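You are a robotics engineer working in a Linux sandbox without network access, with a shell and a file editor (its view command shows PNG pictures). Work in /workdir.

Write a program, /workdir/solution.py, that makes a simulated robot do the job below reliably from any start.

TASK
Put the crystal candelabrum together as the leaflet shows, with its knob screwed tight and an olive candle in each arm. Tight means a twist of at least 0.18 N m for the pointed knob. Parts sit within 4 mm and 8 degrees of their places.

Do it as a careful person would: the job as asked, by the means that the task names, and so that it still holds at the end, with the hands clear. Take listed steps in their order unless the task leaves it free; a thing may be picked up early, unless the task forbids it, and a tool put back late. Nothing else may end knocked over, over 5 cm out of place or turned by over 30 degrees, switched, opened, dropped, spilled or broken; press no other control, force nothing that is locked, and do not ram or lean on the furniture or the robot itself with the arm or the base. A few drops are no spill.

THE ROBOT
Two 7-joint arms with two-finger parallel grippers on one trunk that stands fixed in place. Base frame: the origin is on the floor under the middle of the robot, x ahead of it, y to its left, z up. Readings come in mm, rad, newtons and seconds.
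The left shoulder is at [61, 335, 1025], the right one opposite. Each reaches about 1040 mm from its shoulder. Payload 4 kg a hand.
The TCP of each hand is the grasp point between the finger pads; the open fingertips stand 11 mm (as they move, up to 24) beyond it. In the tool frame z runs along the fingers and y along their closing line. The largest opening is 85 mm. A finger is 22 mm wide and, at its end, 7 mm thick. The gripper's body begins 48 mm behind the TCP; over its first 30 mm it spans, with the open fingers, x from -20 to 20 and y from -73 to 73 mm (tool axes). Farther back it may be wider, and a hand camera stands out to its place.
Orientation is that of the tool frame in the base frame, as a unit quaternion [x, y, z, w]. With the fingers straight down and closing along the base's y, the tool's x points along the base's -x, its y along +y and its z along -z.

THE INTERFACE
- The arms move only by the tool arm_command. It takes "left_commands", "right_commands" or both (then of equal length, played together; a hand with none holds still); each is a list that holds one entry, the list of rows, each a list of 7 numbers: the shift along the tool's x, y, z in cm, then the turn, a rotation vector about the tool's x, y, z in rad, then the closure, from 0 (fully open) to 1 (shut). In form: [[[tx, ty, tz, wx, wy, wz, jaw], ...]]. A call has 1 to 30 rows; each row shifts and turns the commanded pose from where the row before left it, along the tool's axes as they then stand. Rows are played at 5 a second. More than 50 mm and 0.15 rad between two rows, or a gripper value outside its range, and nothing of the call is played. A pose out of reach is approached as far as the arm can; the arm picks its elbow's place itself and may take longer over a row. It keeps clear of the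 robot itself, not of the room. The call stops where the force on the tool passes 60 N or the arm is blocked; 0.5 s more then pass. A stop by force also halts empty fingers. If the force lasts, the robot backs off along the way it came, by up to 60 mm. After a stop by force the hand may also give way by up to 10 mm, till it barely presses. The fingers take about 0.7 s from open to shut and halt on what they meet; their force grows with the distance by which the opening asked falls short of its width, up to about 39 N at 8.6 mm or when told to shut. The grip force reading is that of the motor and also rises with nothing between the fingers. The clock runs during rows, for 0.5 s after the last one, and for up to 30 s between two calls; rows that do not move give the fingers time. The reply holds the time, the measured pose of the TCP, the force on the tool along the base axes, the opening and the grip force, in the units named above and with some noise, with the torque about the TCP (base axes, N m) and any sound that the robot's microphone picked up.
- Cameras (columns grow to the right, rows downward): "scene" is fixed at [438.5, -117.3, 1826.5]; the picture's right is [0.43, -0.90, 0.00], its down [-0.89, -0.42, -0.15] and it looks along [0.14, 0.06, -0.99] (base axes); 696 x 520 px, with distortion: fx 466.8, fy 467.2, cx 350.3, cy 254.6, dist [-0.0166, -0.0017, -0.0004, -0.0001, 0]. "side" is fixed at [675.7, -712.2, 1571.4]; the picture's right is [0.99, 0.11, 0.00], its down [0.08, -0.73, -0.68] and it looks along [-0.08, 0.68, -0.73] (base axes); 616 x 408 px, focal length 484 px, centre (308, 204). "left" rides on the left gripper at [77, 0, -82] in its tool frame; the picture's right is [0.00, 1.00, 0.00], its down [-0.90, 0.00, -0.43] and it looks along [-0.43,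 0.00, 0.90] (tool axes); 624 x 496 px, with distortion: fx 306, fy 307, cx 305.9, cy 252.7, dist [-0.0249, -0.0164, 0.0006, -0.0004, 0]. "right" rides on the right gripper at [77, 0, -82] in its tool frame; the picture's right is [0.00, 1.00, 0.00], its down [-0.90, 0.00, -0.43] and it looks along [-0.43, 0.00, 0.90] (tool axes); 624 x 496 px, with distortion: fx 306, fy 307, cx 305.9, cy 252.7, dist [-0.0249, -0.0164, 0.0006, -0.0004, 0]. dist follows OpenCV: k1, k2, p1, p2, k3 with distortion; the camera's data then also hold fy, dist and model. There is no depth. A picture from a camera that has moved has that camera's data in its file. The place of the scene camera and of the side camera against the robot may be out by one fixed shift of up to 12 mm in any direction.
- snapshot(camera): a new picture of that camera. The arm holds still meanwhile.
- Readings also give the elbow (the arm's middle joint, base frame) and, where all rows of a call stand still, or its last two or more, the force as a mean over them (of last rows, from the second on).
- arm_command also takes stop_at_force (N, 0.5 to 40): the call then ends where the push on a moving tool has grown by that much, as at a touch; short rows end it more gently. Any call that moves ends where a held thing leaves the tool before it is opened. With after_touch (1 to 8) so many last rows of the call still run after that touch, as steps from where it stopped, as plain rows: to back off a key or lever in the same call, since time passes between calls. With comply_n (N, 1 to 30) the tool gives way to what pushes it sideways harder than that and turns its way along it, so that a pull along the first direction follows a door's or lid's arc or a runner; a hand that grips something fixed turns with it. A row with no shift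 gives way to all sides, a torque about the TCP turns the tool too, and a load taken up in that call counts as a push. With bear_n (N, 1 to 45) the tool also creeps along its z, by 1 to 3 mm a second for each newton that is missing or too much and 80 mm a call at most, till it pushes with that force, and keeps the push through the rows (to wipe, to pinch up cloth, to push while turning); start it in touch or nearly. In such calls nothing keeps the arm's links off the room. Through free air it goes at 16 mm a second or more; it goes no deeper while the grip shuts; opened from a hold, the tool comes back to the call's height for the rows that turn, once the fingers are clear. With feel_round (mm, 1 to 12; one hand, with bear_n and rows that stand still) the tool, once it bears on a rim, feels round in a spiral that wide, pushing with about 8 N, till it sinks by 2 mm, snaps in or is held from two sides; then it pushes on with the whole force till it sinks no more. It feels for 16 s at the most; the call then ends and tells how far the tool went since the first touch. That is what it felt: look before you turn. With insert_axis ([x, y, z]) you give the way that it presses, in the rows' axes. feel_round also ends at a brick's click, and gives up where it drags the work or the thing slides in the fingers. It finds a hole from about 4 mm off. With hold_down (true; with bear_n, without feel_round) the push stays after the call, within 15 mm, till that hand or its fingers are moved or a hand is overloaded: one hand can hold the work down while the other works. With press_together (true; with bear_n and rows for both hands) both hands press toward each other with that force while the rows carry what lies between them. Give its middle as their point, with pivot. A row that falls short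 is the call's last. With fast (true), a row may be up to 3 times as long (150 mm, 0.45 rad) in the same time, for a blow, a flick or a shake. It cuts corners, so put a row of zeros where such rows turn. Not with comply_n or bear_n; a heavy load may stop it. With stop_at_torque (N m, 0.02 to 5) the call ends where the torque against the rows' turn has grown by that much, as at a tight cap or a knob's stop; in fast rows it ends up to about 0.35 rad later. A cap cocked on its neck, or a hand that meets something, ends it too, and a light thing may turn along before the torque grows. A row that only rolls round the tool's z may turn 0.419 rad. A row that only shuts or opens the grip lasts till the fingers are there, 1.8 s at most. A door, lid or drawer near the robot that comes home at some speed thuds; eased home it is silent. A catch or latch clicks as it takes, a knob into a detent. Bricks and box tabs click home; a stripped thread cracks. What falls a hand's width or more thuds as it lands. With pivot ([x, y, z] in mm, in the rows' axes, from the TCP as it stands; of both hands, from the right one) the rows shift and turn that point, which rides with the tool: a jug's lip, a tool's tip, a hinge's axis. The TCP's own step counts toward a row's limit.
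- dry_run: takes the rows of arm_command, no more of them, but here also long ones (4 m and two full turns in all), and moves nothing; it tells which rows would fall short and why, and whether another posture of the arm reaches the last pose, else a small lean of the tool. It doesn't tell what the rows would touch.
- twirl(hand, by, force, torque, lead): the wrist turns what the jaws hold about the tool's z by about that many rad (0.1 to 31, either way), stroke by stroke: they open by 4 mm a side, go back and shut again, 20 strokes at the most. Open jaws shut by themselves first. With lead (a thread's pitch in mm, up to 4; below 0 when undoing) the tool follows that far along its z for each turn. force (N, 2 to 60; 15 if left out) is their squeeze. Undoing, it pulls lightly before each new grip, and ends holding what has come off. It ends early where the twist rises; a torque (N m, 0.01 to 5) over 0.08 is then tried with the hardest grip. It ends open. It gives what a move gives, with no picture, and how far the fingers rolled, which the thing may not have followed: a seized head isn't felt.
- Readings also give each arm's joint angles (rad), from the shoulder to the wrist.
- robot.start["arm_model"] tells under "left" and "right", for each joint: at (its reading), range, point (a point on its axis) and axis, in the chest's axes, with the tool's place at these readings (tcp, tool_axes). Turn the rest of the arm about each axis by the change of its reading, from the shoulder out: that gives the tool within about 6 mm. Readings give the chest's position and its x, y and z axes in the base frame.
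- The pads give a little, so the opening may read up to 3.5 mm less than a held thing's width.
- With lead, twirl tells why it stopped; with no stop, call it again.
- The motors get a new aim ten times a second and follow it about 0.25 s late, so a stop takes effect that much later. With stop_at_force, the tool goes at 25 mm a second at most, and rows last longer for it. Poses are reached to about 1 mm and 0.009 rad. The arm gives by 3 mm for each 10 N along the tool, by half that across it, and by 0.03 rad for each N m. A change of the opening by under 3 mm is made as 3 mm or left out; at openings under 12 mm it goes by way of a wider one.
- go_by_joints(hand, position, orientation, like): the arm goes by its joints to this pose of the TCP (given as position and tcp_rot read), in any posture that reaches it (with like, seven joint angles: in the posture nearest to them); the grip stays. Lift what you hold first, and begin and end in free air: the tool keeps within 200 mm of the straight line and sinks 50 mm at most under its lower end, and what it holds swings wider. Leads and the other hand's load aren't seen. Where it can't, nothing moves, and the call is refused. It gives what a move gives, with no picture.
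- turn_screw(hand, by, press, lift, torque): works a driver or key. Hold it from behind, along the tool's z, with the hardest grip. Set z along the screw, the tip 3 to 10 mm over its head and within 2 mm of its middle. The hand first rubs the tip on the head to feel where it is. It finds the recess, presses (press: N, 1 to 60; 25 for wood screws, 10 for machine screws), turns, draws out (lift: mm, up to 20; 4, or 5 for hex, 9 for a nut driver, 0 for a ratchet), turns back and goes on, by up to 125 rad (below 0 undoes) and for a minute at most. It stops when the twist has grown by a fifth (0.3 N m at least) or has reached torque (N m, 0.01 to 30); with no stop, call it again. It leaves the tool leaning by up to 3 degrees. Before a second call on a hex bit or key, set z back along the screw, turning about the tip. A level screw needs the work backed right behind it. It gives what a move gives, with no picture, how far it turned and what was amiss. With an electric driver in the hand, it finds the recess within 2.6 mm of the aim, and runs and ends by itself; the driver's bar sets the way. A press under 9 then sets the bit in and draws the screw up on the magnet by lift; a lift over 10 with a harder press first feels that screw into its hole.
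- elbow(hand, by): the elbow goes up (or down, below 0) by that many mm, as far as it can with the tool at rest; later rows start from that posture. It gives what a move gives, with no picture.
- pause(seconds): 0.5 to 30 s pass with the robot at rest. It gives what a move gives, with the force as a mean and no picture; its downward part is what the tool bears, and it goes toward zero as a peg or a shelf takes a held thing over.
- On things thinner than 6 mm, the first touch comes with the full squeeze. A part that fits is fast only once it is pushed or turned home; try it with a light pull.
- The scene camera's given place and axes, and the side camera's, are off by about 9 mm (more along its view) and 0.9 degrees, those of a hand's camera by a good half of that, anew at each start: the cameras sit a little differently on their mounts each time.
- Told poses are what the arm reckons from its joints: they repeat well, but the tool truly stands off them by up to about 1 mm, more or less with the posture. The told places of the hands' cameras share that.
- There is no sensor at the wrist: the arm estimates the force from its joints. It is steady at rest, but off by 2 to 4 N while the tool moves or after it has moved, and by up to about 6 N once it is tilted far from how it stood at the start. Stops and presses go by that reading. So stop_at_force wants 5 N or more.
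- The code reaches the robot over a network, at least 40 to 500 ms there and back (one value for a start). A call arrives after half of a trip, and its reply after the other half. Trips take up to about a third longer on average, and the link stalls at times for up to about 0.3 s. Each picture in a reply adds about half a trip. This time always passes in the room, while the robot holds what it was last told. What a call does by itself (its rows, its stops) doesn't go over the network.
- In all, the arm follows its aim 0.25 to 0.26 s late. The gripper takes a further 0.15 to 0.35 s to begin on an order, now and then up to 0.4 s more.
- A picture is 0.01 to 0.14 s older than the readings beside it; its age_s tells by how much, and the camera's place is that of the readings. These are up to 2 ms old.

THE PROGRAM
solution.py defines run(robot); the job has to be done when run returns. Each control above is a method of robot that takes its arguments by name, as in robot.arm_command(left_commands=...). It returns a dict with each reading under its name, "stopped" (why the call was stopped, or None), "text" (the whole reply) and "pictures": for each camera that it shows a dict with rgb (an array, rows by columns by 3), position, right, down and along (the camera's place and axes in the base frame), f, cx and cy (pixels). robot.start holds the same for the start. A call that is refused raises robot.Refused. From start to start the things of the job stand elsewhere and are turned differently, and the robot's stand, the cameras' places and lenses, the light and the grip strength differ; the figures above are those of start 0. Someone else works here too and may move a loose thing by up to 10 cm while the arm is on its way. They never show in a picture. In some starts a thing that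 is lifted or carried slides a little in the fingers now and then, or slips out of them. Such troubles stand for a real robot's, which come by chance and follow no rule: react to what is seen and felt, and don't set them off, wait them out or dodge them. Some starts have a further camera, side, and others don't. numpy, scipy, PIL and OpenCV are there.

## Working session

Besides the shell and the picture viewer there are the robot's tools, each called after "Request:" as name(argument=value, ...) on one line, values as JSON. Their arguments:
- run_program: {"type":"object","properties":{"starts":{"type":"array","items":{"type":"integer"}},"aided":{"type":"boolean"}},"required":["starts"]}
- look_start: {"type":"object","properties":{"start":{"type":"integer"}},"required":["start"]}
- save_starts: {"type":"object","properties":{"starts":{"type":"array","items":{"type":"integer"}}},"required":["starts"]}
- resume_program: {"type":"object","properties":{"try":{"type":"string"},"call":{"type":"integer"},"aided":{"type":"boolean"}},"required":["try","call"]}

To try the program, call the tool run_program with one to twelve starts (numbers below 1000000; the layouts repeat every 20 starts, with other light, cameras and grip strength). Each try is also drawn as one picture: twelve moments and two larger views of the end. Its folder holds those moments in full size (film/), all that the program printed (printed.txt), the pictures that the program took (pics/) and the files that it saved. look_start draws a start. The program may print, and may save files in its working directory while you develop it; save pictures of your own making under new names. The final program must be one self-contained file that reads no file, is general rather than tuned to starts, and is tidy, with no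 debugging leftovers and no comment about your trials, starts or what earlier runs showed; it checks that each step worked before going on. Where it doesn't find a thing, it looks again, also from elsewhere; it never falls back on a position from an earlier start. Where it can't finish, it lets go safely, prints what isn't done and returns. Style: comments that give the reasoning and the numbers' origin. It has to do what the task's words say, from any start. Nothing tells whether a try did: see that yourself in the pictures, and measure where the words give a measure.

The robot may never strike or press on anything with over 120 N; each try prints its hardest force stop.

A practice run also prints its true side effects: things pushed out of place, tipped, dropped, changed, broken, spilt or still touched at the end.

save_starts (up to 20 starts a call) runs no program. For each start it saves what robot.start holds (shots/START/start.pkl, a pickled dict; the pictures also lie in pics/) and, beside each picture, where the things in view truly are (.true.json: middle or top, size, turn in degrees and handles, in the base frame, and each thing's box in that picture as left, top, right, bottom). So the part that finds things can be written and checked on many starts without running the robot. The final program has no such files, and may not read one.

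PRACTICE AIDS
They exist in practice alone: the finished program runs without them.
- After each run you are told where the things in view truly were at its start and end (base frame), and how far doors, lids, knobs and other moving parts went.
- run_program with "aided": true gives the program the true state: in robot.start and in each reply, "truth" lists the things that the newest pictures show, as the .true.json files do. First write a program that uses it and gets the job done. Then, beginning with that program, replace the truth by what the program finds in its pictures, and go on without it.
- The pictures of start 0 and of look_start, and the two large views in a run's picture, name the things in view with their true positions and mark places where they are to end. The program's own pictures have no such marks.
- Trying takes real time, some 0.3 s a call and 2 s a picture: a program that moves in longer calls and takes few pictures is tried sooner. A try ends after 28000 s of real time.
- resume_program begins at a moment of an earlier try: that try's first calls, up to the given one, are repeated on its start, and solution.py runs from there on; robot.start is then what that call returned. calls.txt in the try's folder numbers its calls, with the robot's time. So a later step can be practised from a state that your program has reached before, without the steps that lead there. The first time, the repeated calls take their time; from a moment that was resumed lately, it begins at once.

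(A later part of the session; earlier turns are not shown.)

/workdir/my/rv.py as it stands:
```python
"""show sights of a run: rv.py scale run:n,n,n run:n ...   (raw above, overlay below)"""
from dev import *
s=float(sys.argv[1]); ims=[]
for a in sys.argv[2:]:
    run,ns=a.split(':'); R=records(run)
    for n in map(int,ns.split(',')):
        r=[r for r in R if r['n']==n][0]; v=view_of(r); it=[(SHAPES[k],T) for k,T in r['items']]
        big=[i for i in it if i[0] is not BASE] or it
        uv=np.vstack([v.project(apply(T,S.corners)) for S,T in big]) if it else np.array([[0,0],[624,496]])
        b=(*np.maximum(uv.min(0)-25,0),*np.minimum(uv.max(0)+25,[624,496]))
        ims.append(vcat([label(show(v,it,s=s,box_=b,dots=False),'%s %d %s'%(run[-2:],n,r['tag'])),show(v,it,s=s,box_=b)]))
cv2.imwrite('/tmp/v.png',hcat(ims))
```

```bash
cd /workdir; cut -c11-220 runs/019_start46/log.txt | grep -v "lower\|aim"
```

```text
 PLAN 0.2s arm  (65.6, 0, 58) left from [752. 252. 785.] [156.8   9.   -2.5] to [583.  -9. 835.] [67.4 10.   0. ]
   pre d [-1.4 -0.3  0. ] [-89.5   2.7   0. ] s1.12 j7 10
   took gap 19.6 grip 28.5 held [-1.1  0.   0.3]
   part d [ 0.4 -1.3  0.7] [-0.5 -0.3 -0.3] s0.57 j7 68
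   guide d [2.2 0.3 0. ] [606.6  -9.1 832.2] yaw -0.5 s0.57
 TRIAL (0, 0) (-1, [(-1.3, -1.8), (-0.4, -0.6), (0.6, 0.6), (1.6, 1.6), (2.6, 2.4), (3.6, 3.0)], 2.5, True) twist [-0.5  0.3  0.4]
      above [-1.5  1.8 22.3] F [ 4.6 -0.5 -0.2] T [ 12. -37.  18.] gap 19.6 seen foot [-0.2  0.2  0.3] ypr [0.4 0.1 0.5]
      touch [-1.5  1.6 22.2] F [ 0.8 -0.1 -0.4] T [  5. -14.  22.] gap 19.6 seen foot [-0.2  0.1  0.2] ypr [0.5 0.1 0.7]
      sweep -0.4 -0.6 [-1.1  1.5 21.9] F [1.8 1.5 1.9] T [ 4. 15. 16.] gap 19.2 seen foot [-0.6  0.2  0.9] ypr [0.4 0.6 0.7]
      sweep 0.6 0.6 [-0.1 -0.8 19.5] F [-0.5  1.  -1.1] T [  1. -12.  15.] gap 19.6 seen foot [-0.5  0.5  0.9] ypr [0.1 0.6 0.7]
      straight [-0.2 -0.2 17.3] F [ 3.6  1.5 -1.2] T [-12.  -0.  14.] gap 19.2 seen foot [-0.5  0.4  0.7] ypr [0.2 0.5 0.6]
      end [-0.1 -0.2  1. ] F [2.8 1.7 0.5] T [-15.   3.  15.] gap 19.2 seen foot [ 0.7 -0.4 -0.5] ypr [ 0.1 -0.5 -0.2]
 RESULT True
   part d [0.5 0.1 0.9] [ 0.1 -0.5  0.1] s0.62 j7 69
   guide d [ 0.2 -0.   0. ] [606.8  -9.1 832.2] yaw -0.6 s0.56
 TRIAL (-1, 0) (-1, [(-1.3, -1.8), (-0.4, -0.6), (0.6, 0.6), (1.6, 1.6), (2.6, 2.4), (3.6, 3.0)], 2.5, True) twist [-0.4  0.8  0.3]
      above [-1.3  2.2 23.5] F [ 7.1 -0.9  1.9] T [ 29. -16.  17.] gap 19.2 seen foot [ 0.7  0.9 -0.8] ypr [ 0.  -0.8  0.9]
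      touch [-0.6  1.4 22.3] F [ 1.5 -0.3 -1.7] T [17. -6. 17.] gap 19.2 seen foot [0.1 1.  0.2] ypr [ 0.4 -0.1  1.5]
      sweep -0.4 -0.6 [-0.7  1.8 22.4] F [2.3 0.  1.9] T [26. 21. 17.] gap 19.2 seen foot [-0.1  0.9  0.3] ypr [0.5 0.  1.5]
      sweep 0.6 0.6 [-0.7  0.3 22. ] F [ 0.5 -0.2  2. ] T [34. 16. 14.] gap 19.2 seen foot [0.2 1.  0.1] ypr [ 0.3 -0.1  1.4]
      sweep 1.6 1.6 [ 0.8 -1.4 20.3] F [-2.3  0.8 -1.5] T [19.  7. 10.] gap 19.2 seen foot [0.1 1.2 0.2] ypr [ 0.  -0.   1.3]
      straight [-0.1 -1.  18.3] F [ 0.8 -0.1 -0.8] T [ 4. 17. 23.] gap 19.2 seen foot [-0.5  0.8  0.6] ypr [0.5 0.4 1.3]
      end [ 0.7 -0.2  1.4] F [2.5 2.1 0.7] T [-8. 18. 25.] gap 19.2 seen foot [ 0.  -0.   0.2] ypr [0.2 0.  0.2]
 RESULT True
   part d [ 0.3 -0.   0.6] [ 0.2 -0.3 -0.2] s0.60 j7 69
   guide d [ 0.2 -0.1  0. ] [607.   -9.3 832.2] yaw -0.5 s0.57
 TRIAL (0, 1) (-1, [(-1.3, -1.8), (-0.4, -0.6), (0.6, 0.6), (1.6, 1.6), (2.6, 2.4), (3.6, 3.0)], 2.5, True) twist [-0.2  1.1  0.5]
      above [-1.8  2.9 22.6] F [ 0.7  2.4 -0.2] T [-16. -11.  10.] gap 19.2 seen foot [-0.1  0.1  0.3] ypr [0.3 0.2 0.4]
      touch [-1.6  3.1 22.1] F [2.4 1.  1.4] T [ 4. -7.  7.] gap 19.2 seen foot [-0.3  0.1  0.7] ypr [0.3 0.5 0.4]
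      sweep -0.4 -0.6 [-1.2  1.5 21.7] F [2.9 0.6 4.1] T [ 6. 20. 11.] gap 19.2 seen foot [-0.5  0.2  0.8] ypr [0.  0.6 0.3]
      sweep 0.6 0.6 [-1.2  0.8 21.8] F [1.7 0.5 3. ] T [19. 19.  8.] gap 19.2 seen foot [-0.4  0.4  0.7] ypr [0.2 0.5 0.7]
      sweep 1.6 1.6 [ 0.3 -1.7 19. ] F [-1.3  1.  -0.2] T [ 7.  4. 18.] gap 19.2 seen foot [-0.6  0.4  1. ] ypr [0.1 0.7 0.6]
      straight [-0.1 -1.2 16.5] F [-0.   0.7 -0.5] T [ -7. -12.  28.] gap 19.2 seen foot [-0.4 -0.1  0.5] ypr [0.5 0.4 0.3]
      end [-0.1 -0.9  1.4] F [0.6 1.2 0.1] T [-9. -5. 14.] gap 19.2 seen foot [ 0.2 -0.7  0.1] ypr [ 0.3  0.  -0.4]
 RESULT True
   part d [0.2 0.6 0.4] [ 0.3 -0.2  0.3] s0.63 j7 69
   guide d [0.1 0.1 0. ] [607.1  -9.2 832.2] yaw -0.5 s0.56
 TRIAL (0, -1) (-1, [(-1.3, -1.8), (-0.4, -0.6), (0.6, 0.6), (1.6, 1.6), (2.6, 2.4), (3.6, 3.0)], 2.5, True) twist [0.1 1.3 0.2]
      above [-1.5  2.3 22.4] F [ 3.1 -0.1  0.4] T [ -8. -16.  16.] gap 19.2 seen foot [ 0.6  0.3 -0.7] ypr [ 0.  -0.6  0.2]
      touch [-1.4  2.3 22.2] F [ 2.   0.6 -0.8] T [-20. -22.   7.] gap 19.2 seen foot [-0.  -0.2  0.1] ypr [0.4 0.1 0.3]
      sweep -0.4 -0.6 [-1.7  2.2 22.2] F [2.5 1.5 2. ] T [-11.   2.   3.] gap 19.2 seen foot [-0.2 -0.3  0.1] ypr [0.4 0.2 0.1]
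      sweep 0.6 0.6 [-1.2  0.3 21.4] F [1.6 0.7 1.8] T [-3. 27.  7.] gap 19.2 seen foot [-0.1 -0.   0.2] ypr [0.1 0.2 0.1]
      sweep 1.6 1.6 [-0.6  0.3 20.3] F [-0.7  2.7 -0.3] T [ 8. 18. -9.] gap 19.2 seen foot [-0.3  0.4  0.5] ypr [-0.1  0.4  0.3]
      straight [-0.6  0.6 17.1] F [ 2.8  0.3 -0.4] T [-16. -15.  17.] gap 19.2 seen foot [-0.3  0.2  0.4] ypr [0.2 0.3 0.4]
      end [-0.2  0.9  2.2] F [2.4 0.4 1.3] T [ -5. -15.  18.] gap 19.2 seen foot [ 0.8 -0.8 -0.7] ypr [ 0.2 -0.7 -0.5]
 RESULT True
   part d [ 0.1 -0.1  0.1] [-0.1 -0.   0.1] s0.58 j7 70
   guide d [ 0.3 -0.3  0. ] [607.5  -9.4 832.2] yaw -0.7 s0.53
 TRIAL (1, 0) (-1, [(-1.3, -1.8), (-0.4, -0.6), (0.6, 0.6), (1.6, 1.6), (2.6, 2.4), (3.6, 3.0)], 2.5, True) twist [0.  1.4 0.1]
      above [-1.5  1.5 22.8] F [-0.2  0.3 -1.1] T [ 3. -6. 16.] gap 19.2 seen foot [ 0.5  0.3 -0.5] ypr [-0.4 -0.4 -0.2]
      touch [-1.1  1.6 22.2] F [ 0.2  1.3 -0.1] T [-16.   6.  17.] gap 19.2 seen foot [-0.3 -0.3  0.4] ypr [0.3 0.4 0.2]
      sweep -0.4 -0.6 [-1.1  1.5 22.2] F [0.3 1.4 2.3] T [-2. 27. 16.] gap 19.2 seen foot [-0.1 -0.2  0.1] ypr [0.5 0.2 0.3]
      sweep 0.6 0.6 [-0.5 -0.4 19.9] F [-1.3  0.7  1. ] T [14. 35. 18.] gap 19.2 seen foot [-0.3 -0.2  0.4] ypr [ 0.1  0.4 -0. ]
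      straight [-0.9 -0.7 17.3] F [-0.6  0.5 -1.4] T [-4. 19. 15.] gap 19.2 seen foot [-0.3 -0.2  0.4] ypr [ 0.2  0.4 -0. ]
      end [-0.7  0.1  1.4] F [-0.4  0.8  0.1] T [-13.  -2.   9.] gap 19.2 seen foot [ 1.  -1.  -0.8] ypr [ 0.2 -0.7 -0.7]
 RESULT True
   part d [0.1 0.6 0.3] [ 0.2 -0.2  0.4] s0.61 j7 71
   guide d [-0.   0.1  0. ] [607.4  -9.4 832.2] yaw -0.5 s0.56
 TRIAL (-1, 1) (-1, [(-1.3, -1.8), (-0.4, -0.6), (0.6, 0.6), (1.6, 1.6), (2.6, 2.4), (3.6, 3.0)], 2.5, True) twist [ 0.2  1.6 -0.2]
      above [-1.1  1.7 23.6] F [3.1 2.2 3.2] T [  0. -17.   3.] gap 19.2 seen foot [ 0.6  0.5 -0.7] ypr [-0.2 -0.6  0.3]
      touch [-0.8  0.8 23. ] F [3.8 0.6 0.8] T [  3. -14.  22.] gap 19.2 seen foot [ 0.2  0.8 -0.1] ypr [-0.2 -0.2  0.5]
      sweep -0.4 -0.6 [-1.   0.7 23.1] F [3.7 1.6 3.3] T [ 21. -12.   5.] gap 19.2 seen foot [ 0.2  0.8 -0.2] ypr [-0.3 -0.2  0.5]
      sweep 0.6 0.6 [-0.2 -2.4 21.2] F [ 2.7 -0.2  1.1] T [18. -8. 13.] gap 19.2 seen foot [ 0.1  0.8 -0.1] ypr [-0.1 -0.2  0.7]
      straight [-0.1 -3.4 18.1] F [4.  2.1 0.2] T [ 16. -23.   3.] gap 19.2 seen foot [ 0.4  1.1 -0.5] ypr [-0.1 -0.5  1. ]
      end [ 0.2 -2.7  2.2] F [3.8 1.1 1.1] T [ 19. -17.   4.] gap 19.2 seen foot [-0.3  0.7  0.3] ypr [0.3 0.2 0.9]
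 RESULT True
   part d [-1.7 -3.2 -1.9] [-0.4  1.7 -2.6] s0.60 j7 71
   guide d [-0.6  1.3  0. ] [606.8  -8.1 832.2] yaw -1.3 s0.50
 TRIAL (-1, -1) (-1, [(-1.3, -1.8), (-0.4, -0.6), (0.6, 0.6), (1.6, 1.6), (2.6, 2.4), (3.6, 3.0)], 2.5, True) twist [-0.2 -0.1  2.3]
      above [-0.7  2.1 23.4] F [8.9 0.8 3.1] T [-19. -47.   6.] gap 19.6 seen foot [ 0.6  0.  -0.7] ypr [-0.  -0.6 -0. ]
      touch [-0.7  1.9 22.8] F [ 2.  -0.2  0.1] T [ -2. -14.   7.] gap 19.2 seen foot [ 0.3  0.  -0.3] ypr [ 0.2 -0.3  0.3]
      sweep -0.4 -0.6 [ 0.   1.  20.2] F [ 3.1 -0.5  0. ] T [ -6. -21.  16.] gap 19.2 seen foot [ 0.6  0.3 -0.5] ypr [-0.5 -0.5 -0.1]
      straight [ 0.4  1.2 18.5] F [ 2.8 -1.1 -0.9] T [ -5. -21.  24.] gap 19.2 seen foot [ 0.1 -0.3 -0.1] ypr [ 0.1 -0.1 -0. ]
      end [0.8 2.9 1.3] F [2.8 0.8 0.5] T [-16. -22.  24.] gap 19.2 seen foot [ 0.  -2.2  0.2] ypr [ 0.7  0.1 -1.3]
 RESULT True
   part d [0.9 2.2 1.2] [ 0.5 -0.9  1.5] s0.67 j7 70
   guide d [ 0.6 -0.1  0. ] [607.5  -8.2 832.2] yaw -1.5 s0.56
 TRIAL (1, 1) (-1, [(-1.3, -1.8), (-0.4, -0.6), (0.6, 0.6), (1.6, 1.6), (2.6, 2.4), (3.6, 3.0)], 2.5, True) twist [0.3 0.7 0.8]
      above [-1.   1.7 22.8] F [ 0.9 -0.3 -1.3] T [15. -3. 14.] gap 19.2 seen foot [ 0.2  0.1 -0.1] ypr [ 0.3 -0.1  0.4]
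      touch [-1.4  2.4 21.6] F [ 0.1  0.3 -0.9] T [  8. -16.  15.] gap 19.2 seen foot [-0.2 -0.5  0.4] ypr [ 0.   0.5 -0.4]
      sweep -0.4 -0.6 [-0.5  0.7 21.3] F [-0.   0.4  1.9] T [21.  7. 10.] gap 19.2 seen foot [-0.5 -0.5  0.7] ypr [ 0.4  0.7 -0. ]
      sweep 0.6 0.6 [-0.2  0.5 21.4] F [0.2 1.  3.3] T [16. 11.  8.] gap 19.2 seen foot [-0.6 -0.2  0.9] ypr [ 0.1  0.8 -0.1]
      sweep 1.6 1.6 [ 0.6 -1.6 20.4] F [-3.2  1.1  0.6] T [9. 3. 2.] gap 19.2 seen foot [-0.6 -0.1  1. ] ypr [ 0.1  0.8 -0. ]
      sweep 2.6 2.4 [ 0.7 -1.6 20.6] F [-3.5  0.9  1.7] T [19.  7.  4.] gap 19.2 seen foot [-0.6 -0.1  0.9] ypr [ 0.   0.8 -0. ]
      sweep 3.6 3.0 [ 1.4 -2.5 21.6] F [-4.2  1.8  1.7] T [9. 8. 0.] gap 19.2 seen foot [-0.7  0.1  1.1] ypr [-0.1  0.9 -0. ]
 RESULT False
 end
```

```bash
cd /workdir; for s in 42 43 44 47; do echo "== $s"; sed -n '/PLAN.*ring/,$p' runs/017_start$s/log.txt | grep "PLAN\|lower\|lean\|took\|MISH\|shows" | awk '{if($3=="PLAN") printf "\n%s %s: ", $1,$5; else if($3=="took") printf "gap %s ", $5; else if ($3=="shows") printf " shows %s %s",$4,$NF; else {s=$0; sub(/F \[.*/,"",s); sub(/^ *[0-9]+ +[0-9]+ +/,"",s); printf "%s", s}}' | tr -s ' ' | cut -c1-330; echo; done
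```

```text
== 42

202 ring: gap 48.1 lower True [ 0.9 0.6 -0.7] shows True s1.44
219 ring: gap 48.1 lower True [ 0.3 -0.1 -0.9] shows True s1.41
236 ring: gap 48.1 lower True [ 0.5 0.2 -0.7] shows True s1.53
253 ring: gap 48.1 lower True [ 0.1 -0.3 -0.4] shows True s1.68
270 candle: gap 12.8 lower True [-0. 0.6 21.2] lower False [ 1.2 0.4 10.6] lean False [ 1.2 -0.4 9.7] lean False [-1.4 -1. 1.1] lower True [-0.7 -0.6 0.3] shows True s1.31
302 candle: gap 12.8 lower True [-0. -0.4 -0.5] shows True s0.93
319 candle: gap 12.8 lower True [0.9 0.3 0.3] shows True s1.17
336 candle: gap 12.8 lower True [ 0.8 -0.6 0.6] shows True s0.54

== 43

205 ring: gap 46.5 lower True [ 1. -0.1 -0.1] shows True s1.99
225 ring: gap 46.5 lower True [ 0.3 0.6 -0.4] shows True s1.14
245 ring: gap 46.5 lower True [ 0.4 0.4 -0.9] shows True s1.23
262 ring: gap 45.9 lower True [ 0.3 0.1 -0.5] shows True s1.47
279 candle: gap 12.9 lower True [ 0.7 0.2 -0.8] shows True s0.92
299 candle: gap 12.9 lower True [ 0.7 -0.9 -0.8] shows True s0.95
316 candle: gap 12.9 lower True [0.6 0.8 0.1] shows True s1.02
333 candle: gap 12.9 lower True [ 0.7 -0.1 0.1] shows True s1.32

== 44

222 ring: gap 48.0 lower True [ 1. 0.8 -0.2] shows True s1.60
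239 ring: gap 47.5 lower True [ 0.5 -0.2 -0.7] shows True s1.64
259 ring: gap 48.0 lower True [-0.1 0.7 -0.6] shows True s2.01
279 ring: gap 46.5 lower True [ 0.3 -1.1 -0.6] shows True s1.73
296 candle: gap 12.8 lower True [-0.1 -0.2 -0.2] shows True s1.13
316 candle: gap 12.8 lower True [ 0.9 -0.4 -0.7] shows True s1.03
336 candle: gap 12.8 lower True [ 0.6 -0.5 0.2] shows True s1.29
353 candle: gap 12.8 lower True [ 0.7 -0.7 0.6] shows True s0.78

== 47

336 ring: gap 46.5 lower True [ 1. 0.3 -0.4] shows True s1.89
353 ring: gap 47.5 lower True [ 0.5 0.1 -0.6] shows True s1.68
373 ring: gap 48.0 lower True [ 0.5 0.7 -1.3] shows True s1.75
393 ring: gap 48.0 lower True [-0.3 -0.9 0. ] shows True s1.93
410 candle: gap 12.8 lower True [ 0.3 -0.4 -0.3] shows True s0.84
430 candle: gap 12.8 lower True [-0.1 0.3 0.4] shows True s1.03
450 candle: gap 12.8 lower True [-0.4 -0.1 0.7] shows True s1.11
470 candle: gap 12.8 lower True [0.9 0.4 0.9] shows True s1.18
```

```bash
cd /workdir; python3 my/rv.py 2.4 017_start47:145,157,270
```

```text
(no output)
```

View /tmp/v.png

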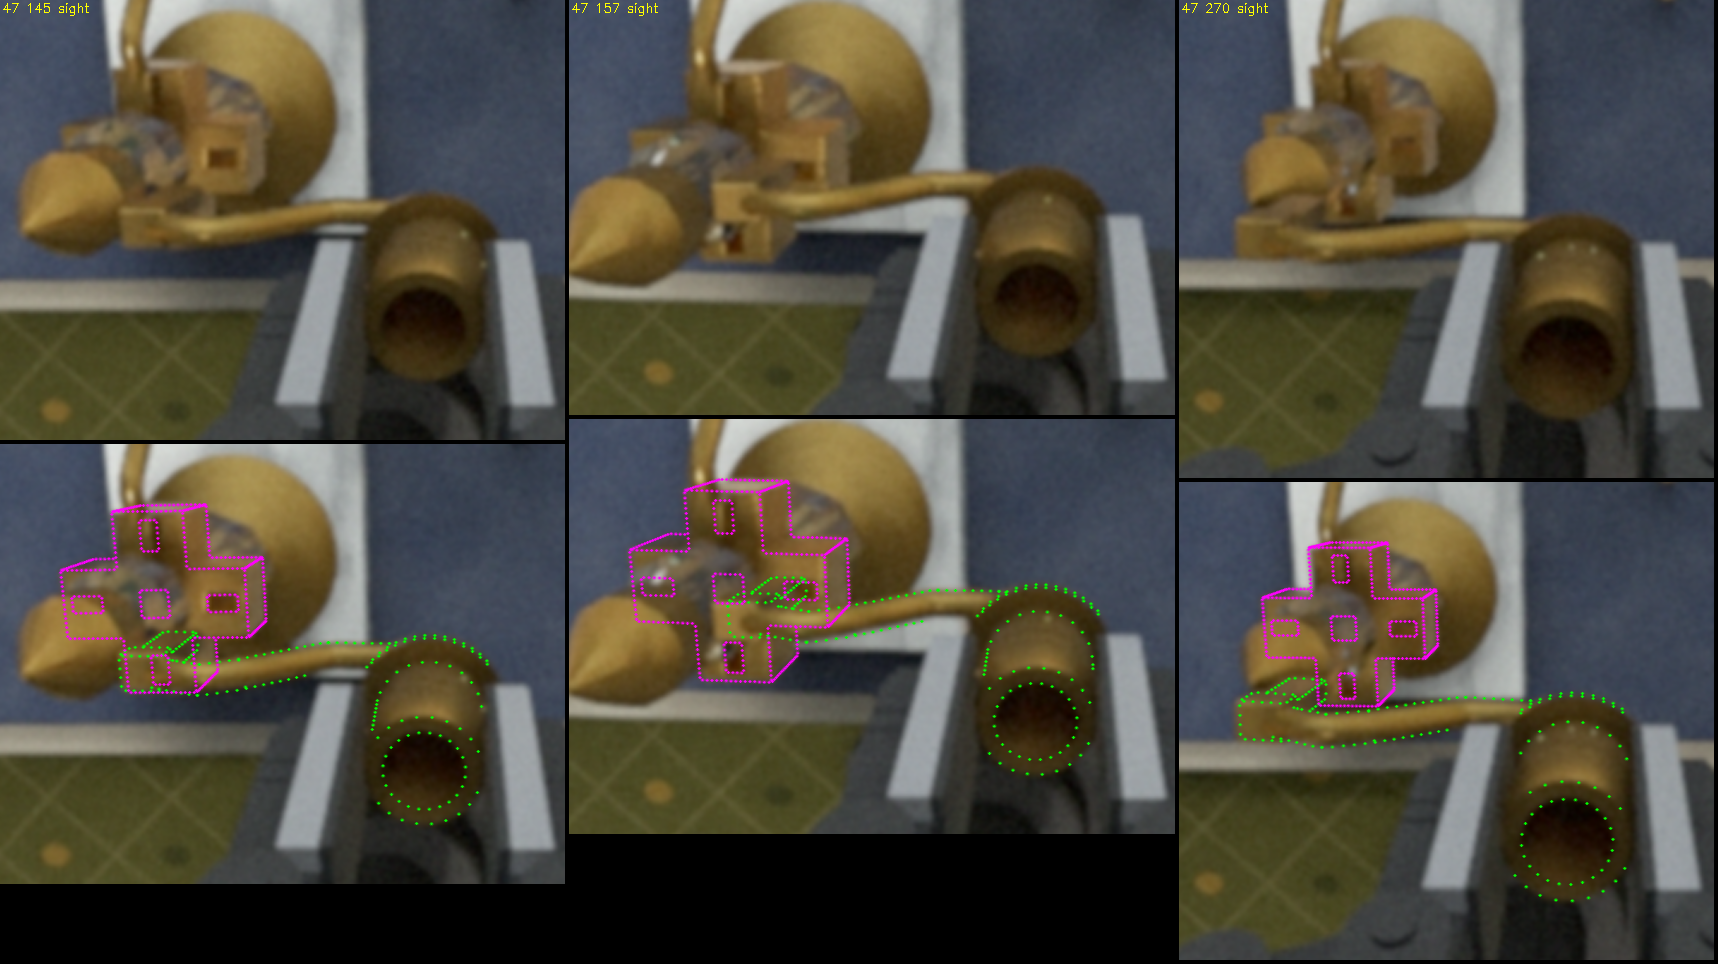

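```bash
cd /workdir; wc -l src/*.py; cat src/a_core.py src/b_parts.py
```

```text
  393 src/a_core.py
  105 src/b_parts.py
  153 src/c_hand.py
  231 src/d_find.py
  126 src/e_plan.py
  116 src/f_bench.py
  431 src/g_job.py
 1555 total
import heapq
import itertools
from dataclasses import dataclass, replace
from functools import cache, cached_property

import cv2
import numpy as np
from scipy import ndimage
from scipy.spatial import ConvexHull
from scipy.spatial.transform import Rotation

UP = np.array([0.0, 0.0, 1.0])


# ---------------------------------------------------------------- poses (4 x 4, mm and degrees)

def pose(xyz=(0, 0, 0), yaw=0.0, pitch=0.0, roll=0.0):
    T = np.eye(4)
    T[:3, :3] = Rotation.from_euler("ZYX", [yaw, pitch, roll], degrees=True).as_matrix()
    T[:3, 3] = xyz
    return T


def step(d):
    """The small motion d: a shift d[:3] and a rotation vector d[3:]."""
    T = np.eye(4)
    T[:3, :3] = cv2.Rodrigues(np.radians(np.asarray(d[3:6], float)))[0]
    T[:3, 3] = d[:3]
    return T


def inverse(T):
    out = np.eye(4)
    out[:3, :3] = T[:3, :3].T
    out[:3, 3] = -T[:3, :3].T @ T[:3, 3]
    return out


def apply(T, points):
    return np.asarray(points, float) @ T[:3, :3].T + T[:3, 3]


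def shifted(T, by):
    T = T.copy()
    T[:3, 3] += by
    return T


def about(point, motion):
    """The same motion, but turning about this point."""
    return shifted(motion, point - motion[:3, :3] @ point)


def heading(vector):
    return np.degrees(np.arctan2(vector[1], vector[0]))


def angle_between(a, b):
    return np.degrees(np.arccos(np.clip(np.dot(a, b) / np.linalg.norm(a) / np.linalg.norm(b), -1, 1)))


def wrap(angle, period=360.0):
    return (angle + period / 2) % period - period / 2


def ramp(value, zero, one):
    return np.clip((value - zero) / (one - zero), 0, 1)


def lattice(*axes):
    return np.stack(np.meshgrid(*axes, indexing="ij"), -1)


def disc(radius):
    return cv2.getStructuringElement(cv2.MORPH_ELLIPSE, (2 * round(radius) + 1,) * 2)


# ---------------------------------------------------------------- shapes

def circle(radius, z, sides=24):
    a = np.arange(sides) * 2 * np.pi / sides
    return np.c_[radius * np.cos(a), radius * np.sin(a), np.full(sides, float(z))]


def lathe(*profile, sides=24):
    """Corners of a turned solid with the given (radius, height) outline."""
    return np.vstack([circle(r, z, sides) for r, z in profile])


def box(xs, ys, zs):
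    return np.array(list(itertools.product(xs, ys, zs)), float)


def oblong(x, y, half_x, half_y, z):
    return np.array([[x + a * half_x, y + b * half_y, z] for a, b in ((-1, -1), (1, -1), (1, 1), (-1, 1))])


def tube(path, radius):
    """One solid for each stretch of a bent rod that runs through these (x, z)."""
    ball = lathe(*[(radius * np.cos(a), radius * np.sin(a)) for a in np.radians([-80, -50, -17, 17, 50, 80])], sides=10)
    return [np.vstack([ball + (a[0], 0, a[1]), ball + (b[0], 0, b[1])]) for a, b in zip(path, path[1:])]


class Shape:
    """A union of convex solids, with points along every edge that a picture may show.

    `lines` are closed outlines on upward faces, such as the mouths of holes. With a `colour`, only edges of that
    colour are taken for its own."""

    def __init__(self, solids, lines=(), spacing=2.0, colour=None):
        self.solids, self.colour = [np.asarray(s, float) for s in solids], colour
        self.corners = np.vstack(self.solids)
        hulls = [ConvexHull(s) for s in self.solids]
        self.faces = [np.unique(h.equations.round(4), axis=0) for h in hulls]
        rows = []

        def add(a, b, n1, n2, sharp, own=None):
            count = max(1, round(np.linalg.norm(b - a) / spacing))
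            points = a + (b - a) * ((np.arange(count) + 0.5) / count)[:, None]
            if own is not None:  # an edge that runs into another of the solids is no edge
                sides = [self.depth(points + 0.3 * u - 0.05 * v, skip=own) for u, v in ((n1, n2), (n2, n1))]
                points = points[np.maximum(*sides) < 0]
            rows.extend([*p, *(b - a) / np.linalg.norm(b - a), *n1, *n2, sharp] for p in points)

        for own, hull in enumerate(hulls):
            normals = hull.equations[:, :3]
            for i, (triangle, neighbours) in enumerate(zip(hull.simplices, hull.neighbors)):
                for k, j in enumerate(neighbours):
                    bend = normals[i] @ normals[j]
                    if i < j and bend < 0.9999:
                        add(*hull.points[np.delete(triangle, k)], normals[i], normals[j], bend < 0.6, own)
        for line in lines:
            for a, b in zip(line, np.roll(line, -1, axis=0)):
                add(a, b, UP, UP, True)
        rows = np.array(rows)
        self.points, self.tangents, self.n1, self.n2 = np.split(rows[:, :12], 4, axis=1)
        self.sharp = rows[:, 12] > 0

    @cached_property
    def filling(self):
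        """Points that fill the shape evenly."""
        low, high = self.corners.min(axis=0), self.corners.max(axis=0)
        pitch = np.prod(high - low) ** (1 / 3) / 9
        points = lattice(*[np.arange(a + pitch / 2, b, pitch) for a, b in zip(low, high)]).reshape(-1, 3)
        return points[self.depth(points) > 0]

    @cached_property
    def middle(self):
        return self.filling.mean(axis=0)

    def depth(self, points, skip=None):
        """How deep the points lie in the shape; outside, roughly minus their distance."""
        depth = np.full(len(points), -np.inf)
        for i, faces in enumerate(self.faces):
            if i != skip:
                depth = np.maximum(depth, -(points @ faces[:, :3].T + faces[:, 3]).max(axis=1))
        return depth

    def hides(self, eye, points):
        """Which lines of sight from the eye to the points pass through the shape."""
        hidden = np.zeros(len(points), bool)
        for faces in self.faces:
            height = faces[:, :3] @ eye + faces[:, 3] + 0.05
            rate = (points - eye) @ faces[:, :3].T
            with np.errstate(divide="ignore", invalid="ignore"):
                crossing = -height / rate
            enter = np.where(rate < 0, crossing, 0).max(axis=1)
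            leave = np.where(rate > 0, crossing, 1).min(axis=1)
            hidden |= enter < np.minimum(leave, 0.999)
        return hidden

    def edges(self, eye):
        """Points and tangents of the outline and of the sharp edges that face the eye."""
        sight = eye - self.points
        a, b = (np.einsum("ij,ij->i", n, sight) > 0 for n in (self.n1, self.n2))
        shown = np.flatnonzero((a != b) | (a & self.sharp))
        if len(self.solids) > 1:
            shown = shown[~self.hides(eye, self.points[shown])]
        return self.points[shown], self.tangents[shown]


# ---------------------------------------------------------------- the gripper

FULL_GAP = 85.3


def fingertip(gap):
    """How far the fingertips stand beyond the TCP: they swing on links, from 11 mm to 24.4 mm."""
    return np.interp(gap, [0, 21, 31, 42, 53, 64, 75, FULL_GAP], [24.4, 24.3, 23.6, 22.4, 20.7, 18.3, 15.1, 11.0])


def finger_solids(gap):
    tip, inner = fingertip(gap), gap / 2
    solids = [box((-21, 21), (-45, 45), (-95, -47))]
    for s in (-1, 1):
        solids.append(box((-11, 11), (s * inner, s * (inner + 7.5)), (tip - 38, tip)))
        solids.append(np.vstack([box((-14, 14), (s * (inner + 0.5), s * (inner + 21)), (tip - 62, tip - 40)),
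                                 box((-14, 14), (s * (inner + 7), s * (inner + 14)), (tip - 34,))]))
        solids.append(np.vstack([box((-20, 20), (s * (inner + 12), s * (inner + 26)), (tip - 44,)),
                                 box((-20, 20), (s * 10, s * max(64, inner + 33)), (-80,))]))
    return solids


@cache
def gripper_points(gap):
    """Points all over the hand, 7 mm apart at most."""
    shape = Shape(finger_solids(gap) + [
        lathe((38, -230), (38, -100), sides=12),  # body
        box((-58, -35), (-18, 18), (-123, -85)),  # plug
        box((66, 98), (-16, 16), (-116, -84)),  # camera
        box((30, 82), (-16, 16), (-130, -100)),  # its bracket
        box((0, 80), (-50, 50), (-175, -140))], spacing=4)  # the white housing above it
    points = lattice(*[np.arange(a, b, 7.0) for a, b in zip(shape.corners.min(0), shape.corners.max(0))]).reshape(-1, 3)
    return np.vstack([shape.corners, shape.points, points[abs(shape.depth(points) - 3.5) <= 3.5]])


class PadSides:
    """The outlines of the pads' light sides, which face the camera: a ruler right where things are held."""

    colour = None

    def __init__(self, gap):
        near, far, ys = fingertip(gap) - 38.5, fingertip(gap) - 3.9, gap / 2 + np.array([1.65, 6.85])
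        rows = [(11, y, z, 0, 0, 1) for y in ys for z in np.arange(near + 1, far, 1.5)]
        rows += [(11, y, z, 0, 1, 0) for y in ys.mean() + np.array([-1.7, 0, 1.7]) for z in (near, far)]
        self.rows = np.vstack([rows, np.array(rows) * (1, -1, 1, 1, 1, 1)])

    def edges(self, eye):
        return self.rows[:, :3], self.rows[:, 3:]


# ---------------------------------------------------------------- pictures

FAINT = 4.0  # levels per pixel: a gentler slope is mostly grain or the mat's pattern
COLOURS = BRASS, OLIVE, GLASS, PALE, BLUE = range(5)  # wood counts as brass


def camera_pose(picture):
    T = np.eye(4)
    u, _, vt = np.linalg.svd(np.array([picture["right"], picture["down"], picture["along"]], float).T)
    T[:3, :3], T[:3, 3] = u @ vt, picture["position"]
    return T


def sample(image, uv):
    """Values of the image at the points uv (... x 2), interpolated."""
    flat = np.clip(uv, -9, 9999).reshape(-1, 2).astype(np.float32)
    grid = np.resize(flat, (len(flat) // 512 + 1, 512, 2))  # remap takes no long rows
    values = cv2.remap(image, grid, None, cv2.INTER_LINEAR, borderMode=cv2.BORDER_CONSTANT)
    return values.reshape(-1, *image.shape[2:])[:len(flat)].reshape(uv.shape[:-1] + image.shape[2:])


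class View:
    """One picture of a hand's camera, with the pose of the tool that took it."""

    def __init__(self, hand, picture):
        self.hand, self.gap = hand, hand.gap
        self.tool = camera_pose(picture) @ inverse(hand.told_mount)
        self.tool[:3, 3] = hand.at[:3, 3]
        self.focal = np.array([picture["f"], picture.get("fy", picture["f"])], float)
        self.centre = np.array([picture["cx"], picture["cy"]], float)
        self.distortion = np.array(picture.get("dist", [0] * 5), float)
        self.rgb = cv2.GaussianBlur(np.asarray(picture["rgb"], np.float32), (0, 0), 0.7)

    def forget(self):
        """Drops what was worked out with an older estimate of the camera's mount."""
        for name in ("free", "colours"):
            vars(self).pop(name, None)

    @property
    def camera(self):
        return self.tool @ self.hand.mount

    def pixels(self, q):
        """Picture positions of points in the camera's axes."""
        depth = np.maximum(q[..., 2], 1.0)
        x, y = q[..., 0] / depth, q[..., 1] / depth
        k1, k2, p1, p2, k3 = self.distortion
        r = np.minimum(x * x + y * y, 2.2)  # beyond the picture's corners the polynomial folds back
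        g = 1 + r * (k1 + r * (k2 + r * k3))
        u = x * g + 2 * p1 * x * y + p2 * (r + 2 * x * x)
        v = y * g + 2 * p2 * x * y + p1 * (r + 2 * y * y)
        return np.stack([u, v], -1) * self.focal + self.centre

    def project(self, points):
        return self.pixels(apply(inverse(self.camera), points))

    @cached_property
    def free(self):
        """1 where the picture is not filled by the hand's own fingers."""
        fingers = np.zeros(self.rgb.shape[:2], np.uint8)
        for solid in finger_solids(self.gap):
            outline = np.clip(self.pixels(apply(inverse(self.hand.mount), solid)), -3000, 3000)
            cv2.fillConvexPoly(fingers, cv2.convexHull(outline.round().astype(np.int32)), 1)
        fingers = cv2.dilate(fingers, disc(2 if self.hand.calibrated else 12))
        return np.pad(1 - fingers[4:-4, 4:-4], 4).astype(np.float32)

    @cached_property
    def tensor(self):
        """The products xx, xy and yy of the colour gradient."""
        gx, gy = (cv2.Sobel(self.rgb, cv2.CV_32F, *d, scale=1 / 8) for d in ((1, 0), (0, 1)))
        return np.stack([(gx * gx).sum(2), (gx * gy).sum(2), (gy * gy).sum(2)], -1)

    @cached_property
    def colours(self):
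        """How much each pixel looks like each of COLOURS, from 0 to 1.

        Logarithms of colour ratios hardly change with the light. Red to blue is -0.3 for the mat, 0.1 to 0.3 for
        plinth and table, and over 0.55 for wood, brass and wax; green to red is 0 for wax, -0.2 or less for the others.
        Glass has no colour: it shows as fine edges on the mat that belong to nothing else."""
        r, g, b = np.log(self.rgb + 4).transpose(2, 0, 1)
        brightness = self.rgb.mean(axis=2)
        yellow = ramp(r - b, 0.3, 0.5)
        olive = yellow * ramp(g - r, -0.13, -0.06) * ramp(brightness, 190, 150)
        pale = ramp(brightness, 90, 125) * (1 - yellow)
        opaque = cv2.dilate(np.maximum(cv2.erode(pale, disc(3)), cv2.erode(yellow, disc(1))), disc(7))
        glitter = ramp(np.sqrt(self.tensor[..., 0] + self.tensor[..., 2]) / (brightness + 20), 0.015, 0.06)
        maps = [yellow - olive, olive, glitter * (1 - opaque), pale, ramp(r - b, -0.03, -0.18)]
        return (np.dstack(maps) * self.free[..., None]).astype(np.float32)

    def edges(self, shape, T, behind=(), masked=True):
        """Visible edge points of a shape at T in the camera's axes, with their pixels, normals and weights.

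        `behind` lists what may stand in front of it, as (shape, pose in the base frame)."""
        points, tangents = shape.edges(inverse(T)[:3, 3])
        uv = self.pixels(apply(T, points))
        along = self.pixels(apply(T, points + tangents)) - uv
        length = np.linalg.norm(along, axis=1)
        depth = apply(T, points)[:, 2]
        weight = ramp(length * depth / self.focal[0], 0.1, 0.6)  # points crowd on an edge that is seen end-on
        shown = (weight > 0) & (depth > 20)
        if masked:
            shown &= sample(self.free, uv) > 0.5
        for other, at in behind:
            to_other = inverse(at) @ self.camera
            shown[shown] = ~other.hides(to_other[:3, 3], apply(to_other @ T, points[shown]))
        return points[shown], uv[shown], along[shown, ::-1] * (1, -1) / length[shown, None], weight[shown]

    def bounds(self, colour, uv, normals):
        """1 where this colour ends across the edges, down to 0.1 where it doesn't. No colour ends anywhere."""
        if colour is None:
            return 1.0
        tint = np.ascontiguousarray(self.colours[..., colour])
        return 0.1 + 0.9 * ramp(abs(sample(tint, uv + 2.5 * normals) - sample(tint, uv - 2.5 * normals)), 0, 0.3)

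    def nearest_edges(self, uv, normals, reach, colour):
        """Offsets along the normals to the best colour edge within reach (px), and its slope."""
        t = np.arange(-reach - 1, reach + 1.01, 0.5)
        across = uv[:, None] + normals[:, None] * t[:, None]
        profile = sample(self.rgb, across)
        slope = np.linalg.norm(profile[:, 2:] - profile[:, :-2], axis=2)
        left, mid, right = slope[:, :-2], slope[:, 1:-1], slope[:, 2:]
        strength = mid * ((mid >= left) & (mid > right)) * self.bounds(colour, across[:, 2:-2], normals[:, None])
        best = np.arange(len(uv)), (np.sqrt(strength) * np.exp(-0.5 * (t[2:-2] / reach) ** 2)).argmax(axis=1)
        left, mid, right = left[best], mid[best], right[best]
        offset = t[2:-2][best[1]] + 0.25 * (left - right) / np.minimum(left - 2 * mid + right, -1e-6)
        return np.clip(offset, -reach - 1, reach + 1), strength[best]

    def edge_match(self, uv, normals, colour):
        """From -1 to 1: how much more the picture changes across the edges than along them."""
        J = sample(self.tensor, uv)
        nx, ny = normals[..., 0], normals[..., 1]
        across = J[..., 0] * nx * nx + 2 * J[..., 1] * nx * ny + J[..., 2] * ny * ny
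        total = J[..., 0] + J[..., 2]
        return (2 * across - total) / (total + FAINT ** 2) * self.bounds(colour, uv, normals)


def fit_edges(items, spread, reaches):
    """Parameters x, each near 0 within its `spread`, that lay the shapes' edges on the pictures' edges.

    An item is (view, shape, x -> pose in the camera's axes, what hides it, whether the fingers do)."""
    spread = np.asarray(spread, float)
    x, free = np.zeros(len(spread)), np.flatnonzero(spread)
    for reach in reaches:
        errors, slopes, weights = [], [], []
        for view, shape, place, behind, masked in items:
            points, uv, normals, weight = view.edges(shape, place(x), behind, masked)
            if len(points):
                offset, strength = view.nearest_edges(uv, normals, reach, shape.colour)
                moved = [view.pixels(apply(place(x + 0.01 * e), points)) - uv for e in np.eye(len(x))[free]]
                errors.append(offset)
                slopes.append(np.einsum("kij,ij->ik", np.array(moved), normals) / 0.01)
                weights.append(weight * strength ** 2 / (strength ** 2 + FAINT ** 2))
        if not errors:
            break
        error, J, weight = np.concatenate(errors), np.vstack(slopes), np.concatenate(weights)
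        # Neighbouring points err together, so each counts as a measurement of 1 px only.
        prior, dx = spread[free] ** -2.0, np.zeros(len(free))
        for _ in range(5):
            w = weight / (1 + ((error - J @ dx) / max(0.5, reach / 3)) ** 2)
            dx = np.linalg.solve(J.T @ (J * w[:, None]) + np.diag(prior), J.T @ (w * error) - prior * x[free])
        x[free] += dx
    return x


# ---------------------------------------------------------------- the kit
# All sizes were measured in close pictures. Each part has its origin in the middle of its underside and z along
# its axis; the base's origin lies on the mat.

def lying(height, roll=0.0, pitch=90.0):
    """The pose of a part on its side, rolled so that one pair of its flats stands upright."""
    return pose((0, 0, height), pitch=pitch) @ pose(yaw=roll)


def every(period, first=0.0):
    return tuple(np.arange(first, 360, period))


@dataclass(eq=False)
class Grip:
    """A way to hold a part between the pads. They go on flats: squeezed across its corners, a part turns by itself."""
    point: tuple  # what goes between the pads
    width: float  # finger gap with the part held
    opening: float  # finger gap for getting round it
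    flats: tuple = (0, 180)  # directions of the closing line about the part's axis
    floor: float = -np.inf  # the fingertips stay above this level of the part
    endwise: bool = False  # the closing line runs along the axis instead
    aside: float = 0.0  # how far the point lies off the middle of the pads


@dataclass(eq=False)
class Kind:
    name: str
    count: int
    shape: Shape
    colour: int
    sharpness: float  # its usual edge score in pictures; glass has the faintest edges
    period: float  # it looks the same when turned by this much about its axis
    tilt: float  # the tool's tilt at which the camera sees best where the part goes
    travel: float  # how far it slides from first touch to its seat
    room: float  # by how much it may be off to the side and still go in
    grip: Grip  # for putting it in
    laid: np.ndarray  # its pose over the mat as it is laid out
    fallen: tuple = ()  # its other poses of rest
    other_grips: tuple = ()
    stand: Shape = None  # what holds it as it is laid out

    @cached_property
    def spare_grips(self):
        """For getting it out of a tight spot: with the fingers barely open, and also near the edge of the pads."""
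        return [replace(grip, opening=grip.width + 9, aside=aside)
                for grip in (self.grip, *self.other_grips) for aside in (0, -7, 7)]

    def rest(self, index):
        """One of its poses of rest, with its middle over the origin."""
        T = (self.laid, *self.fallen)[index]
        return shifted(T, -apply(T, self.shape.middle) * (1, 1, 0))


BASE = Shape([box((-55, 55), (-55, 55), (0, 18)), lathe((45, 18), (45, 19), (16, 36), sides=48),
              box((-4, 4), (-4, 4), (36, 145)), lathe((2.5, 145), (2.5, 158.5))], spacing=3)
BLOCK = Shape([box((-13, 13), (-13, 13), (0, 22))])  # the wooden stands on the mat
PIN, PEG = Shape([lathe((5, 0), (5, 12))]), Shape([lathe((9, 0), (9, 4))])
SLOT_RADIUS, CUP_RADIUS = 21.5, 65.6  # stem to slot, and tenon to cup
FLANGE, CUP_FLOOR, CUP_RIM = 46.0, 49.0, 71.0  # levels of an arm
CUP_SOLIDS = [lathe((10.4, FLANGE), (9.5, CUP_RIM)), lathe((15, FLANGE - 2.5), (15, FLANGE - 0.5))]
CUP = Shape(CUP_SOLIDS, [circle(6.8, CUP_RIM)], spacing=1.2)

LARGE_BEAD = Kind(
    "large bead", 1, Shape([lathe((15, 0), (24, 15), (24, 37), (15, 52), sides=8)]), GLASS, sharpness=0.4,
    period=45, tilt=30, travel=122.5, room=2, grip=Grip((0, 0, 27), 44.3, 66, every(45, 22.5), floor=2), laid=pose(),
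    fallen=(lying(22.2, 22.5),), other_grips=(Grip((0, 0, 26), 52, 64, endwise=True),), stand=PIN)
SMALL_BEAD = Kind(
    "small bead", 1, Shape([lathe((10.4, 0), (16.5, 10.5), (16.5, 25.5), (10.4, 36), sides=8)]), GLASS, sharpness=0.4,
    period=45, tilt=20, travel=48.5, room=2, grip=Grip((0, 0, 18), 30.3, 52, every(45, 22.5), floor=2), laid=pose(),
    fallen=(lying(15.2, 22.5),), other_grips=(Grip((0, 0, 18), 36, 48, endwise=True),), stand=PIN)
HUB = Kind(
    "hub", 1, Shape([box((-29, 29), (-11, 11), (0, 22)), box((-11, 11), (-29, 29), (0, 22))],
                    [oblong(0, 0, 4.45, 4.45, 22)] + [oblong(s * SLOT_RADIUS, 0, 4.8, 2.7, 22) for s in (-1, 1)]
                    + [oblong(0, s * SLOT_RADIUS, 2.7, 4.8, 22) for s in (-1, 1)], spacing=1.5), BRASS, sharpness=0.7,
    period=90, tilt=25, travel=70.5, room=1.5, grip=Grip((0, 0, 12), 58, 76, every(90), floor=2), laid=pose(),
    fallen=(lying(29),))
KNOB = Kind(
    "knob", 1, Shape([lathe((13.5, 0), (13.5, 16), (0.4, 36), sides=12)]), BRASS, sharpness=0.55,
    period=30, tilt=0, travel=6.5, room=1, grip=Grip((0, 0, 12), 26.2, 46, every(30, 15), floor=2.5), laid=pose(),
    fallen=(lying(13.0, 15), lying(19.8, 15, 123)), other_grips=(Grip((0, 0, 8), 26.2, 35, every(30, 15)),))
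# The cup looks round, but between the pads it has eight flats. Those nearest to the arm's plane bear a push best.
ARM = Kind(
    "arm", 4, Shape([solid + (CUP_RADIUS, 0, 0) for solid in CUP_SOLIDS]
                    + [box((-4.3, 4.3), (-2.3, 2.3), (0, 19.3)), box((-4.4, 5.1), (-4.1, 4.1), (19.3, 25.8))]
                    + tube([(0.8, 24.2), (14.5, 29.5), (22.2, 25.6), (40, 11.5), (54.8, 11.4), (65.2, 21.8),
                            (CUP_RADIUS, 41)], 3.4), [circle(6.8, CUP_RIM) + (CUP_RADIUS, 0, 0)]), BRASS, sharpness=0.7,
    period=360, tilt=10, travel=19.3, room=1.2,
    grip=Grip((CUP_RADIUS, 0, 58), 19.2, 42, every(180, 22.5) + every(180, 157.5), floor=FLANGE + 2),
    laid=pose((0, 0, 3.2), pitch=2.7),  # it sags by the play of its tenon
    fallen=tuple(pose((0, 0, 3), pitch=5.5, roll=s * 67) for s in (-1, 1)),
    other_grips=(Grip((0, 0, 10), 8.6, 24),), stand=BLOCK)
RING = Kind(
    "ring", 4, Shape([lathe((16.6, 0), (24.3, 7.5), (24.3, 10), sides=12)], [circle(11.9, 10, 12)]), GLASS,
    sharpness=0.33, period=30, tilt=10, travel=CUP_RIM - FLANGE, room=1.5,
    grip=Grip((0, 0, 5), 47.2, 66, every(30, 15), floor=1.5), laid=pose(), stand=PEG)
CANDLE = Kind(
    "candle", 4, Shape([lathe((6.5, 0), (6.5, 108), (1.8, 125), sides=48), lathe((0.7, 125), (0.7, 131), sides=8)],
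                       colour=OLIVE), OLIVE, sharpness=0.4,
    period=15, tilt=12, travel=CUP_RIM - CUP_FLOOR, room=1, grip=Grip((0, 0, 85), 12.9, 36, every(30), floor=30),
    laid=pose(), fallen=(lying(6.5),), other_grips=tuple(Grip((0, 0, z), 12.9, 26, every(30)) for z in (20, 55)),
    stand=BLOCK)
KINDS = (LARGE_BEAD, HUB, SMALL_BEAD, KNOB, ARM, RING, CANDLE)  # in the leaflet's order
```

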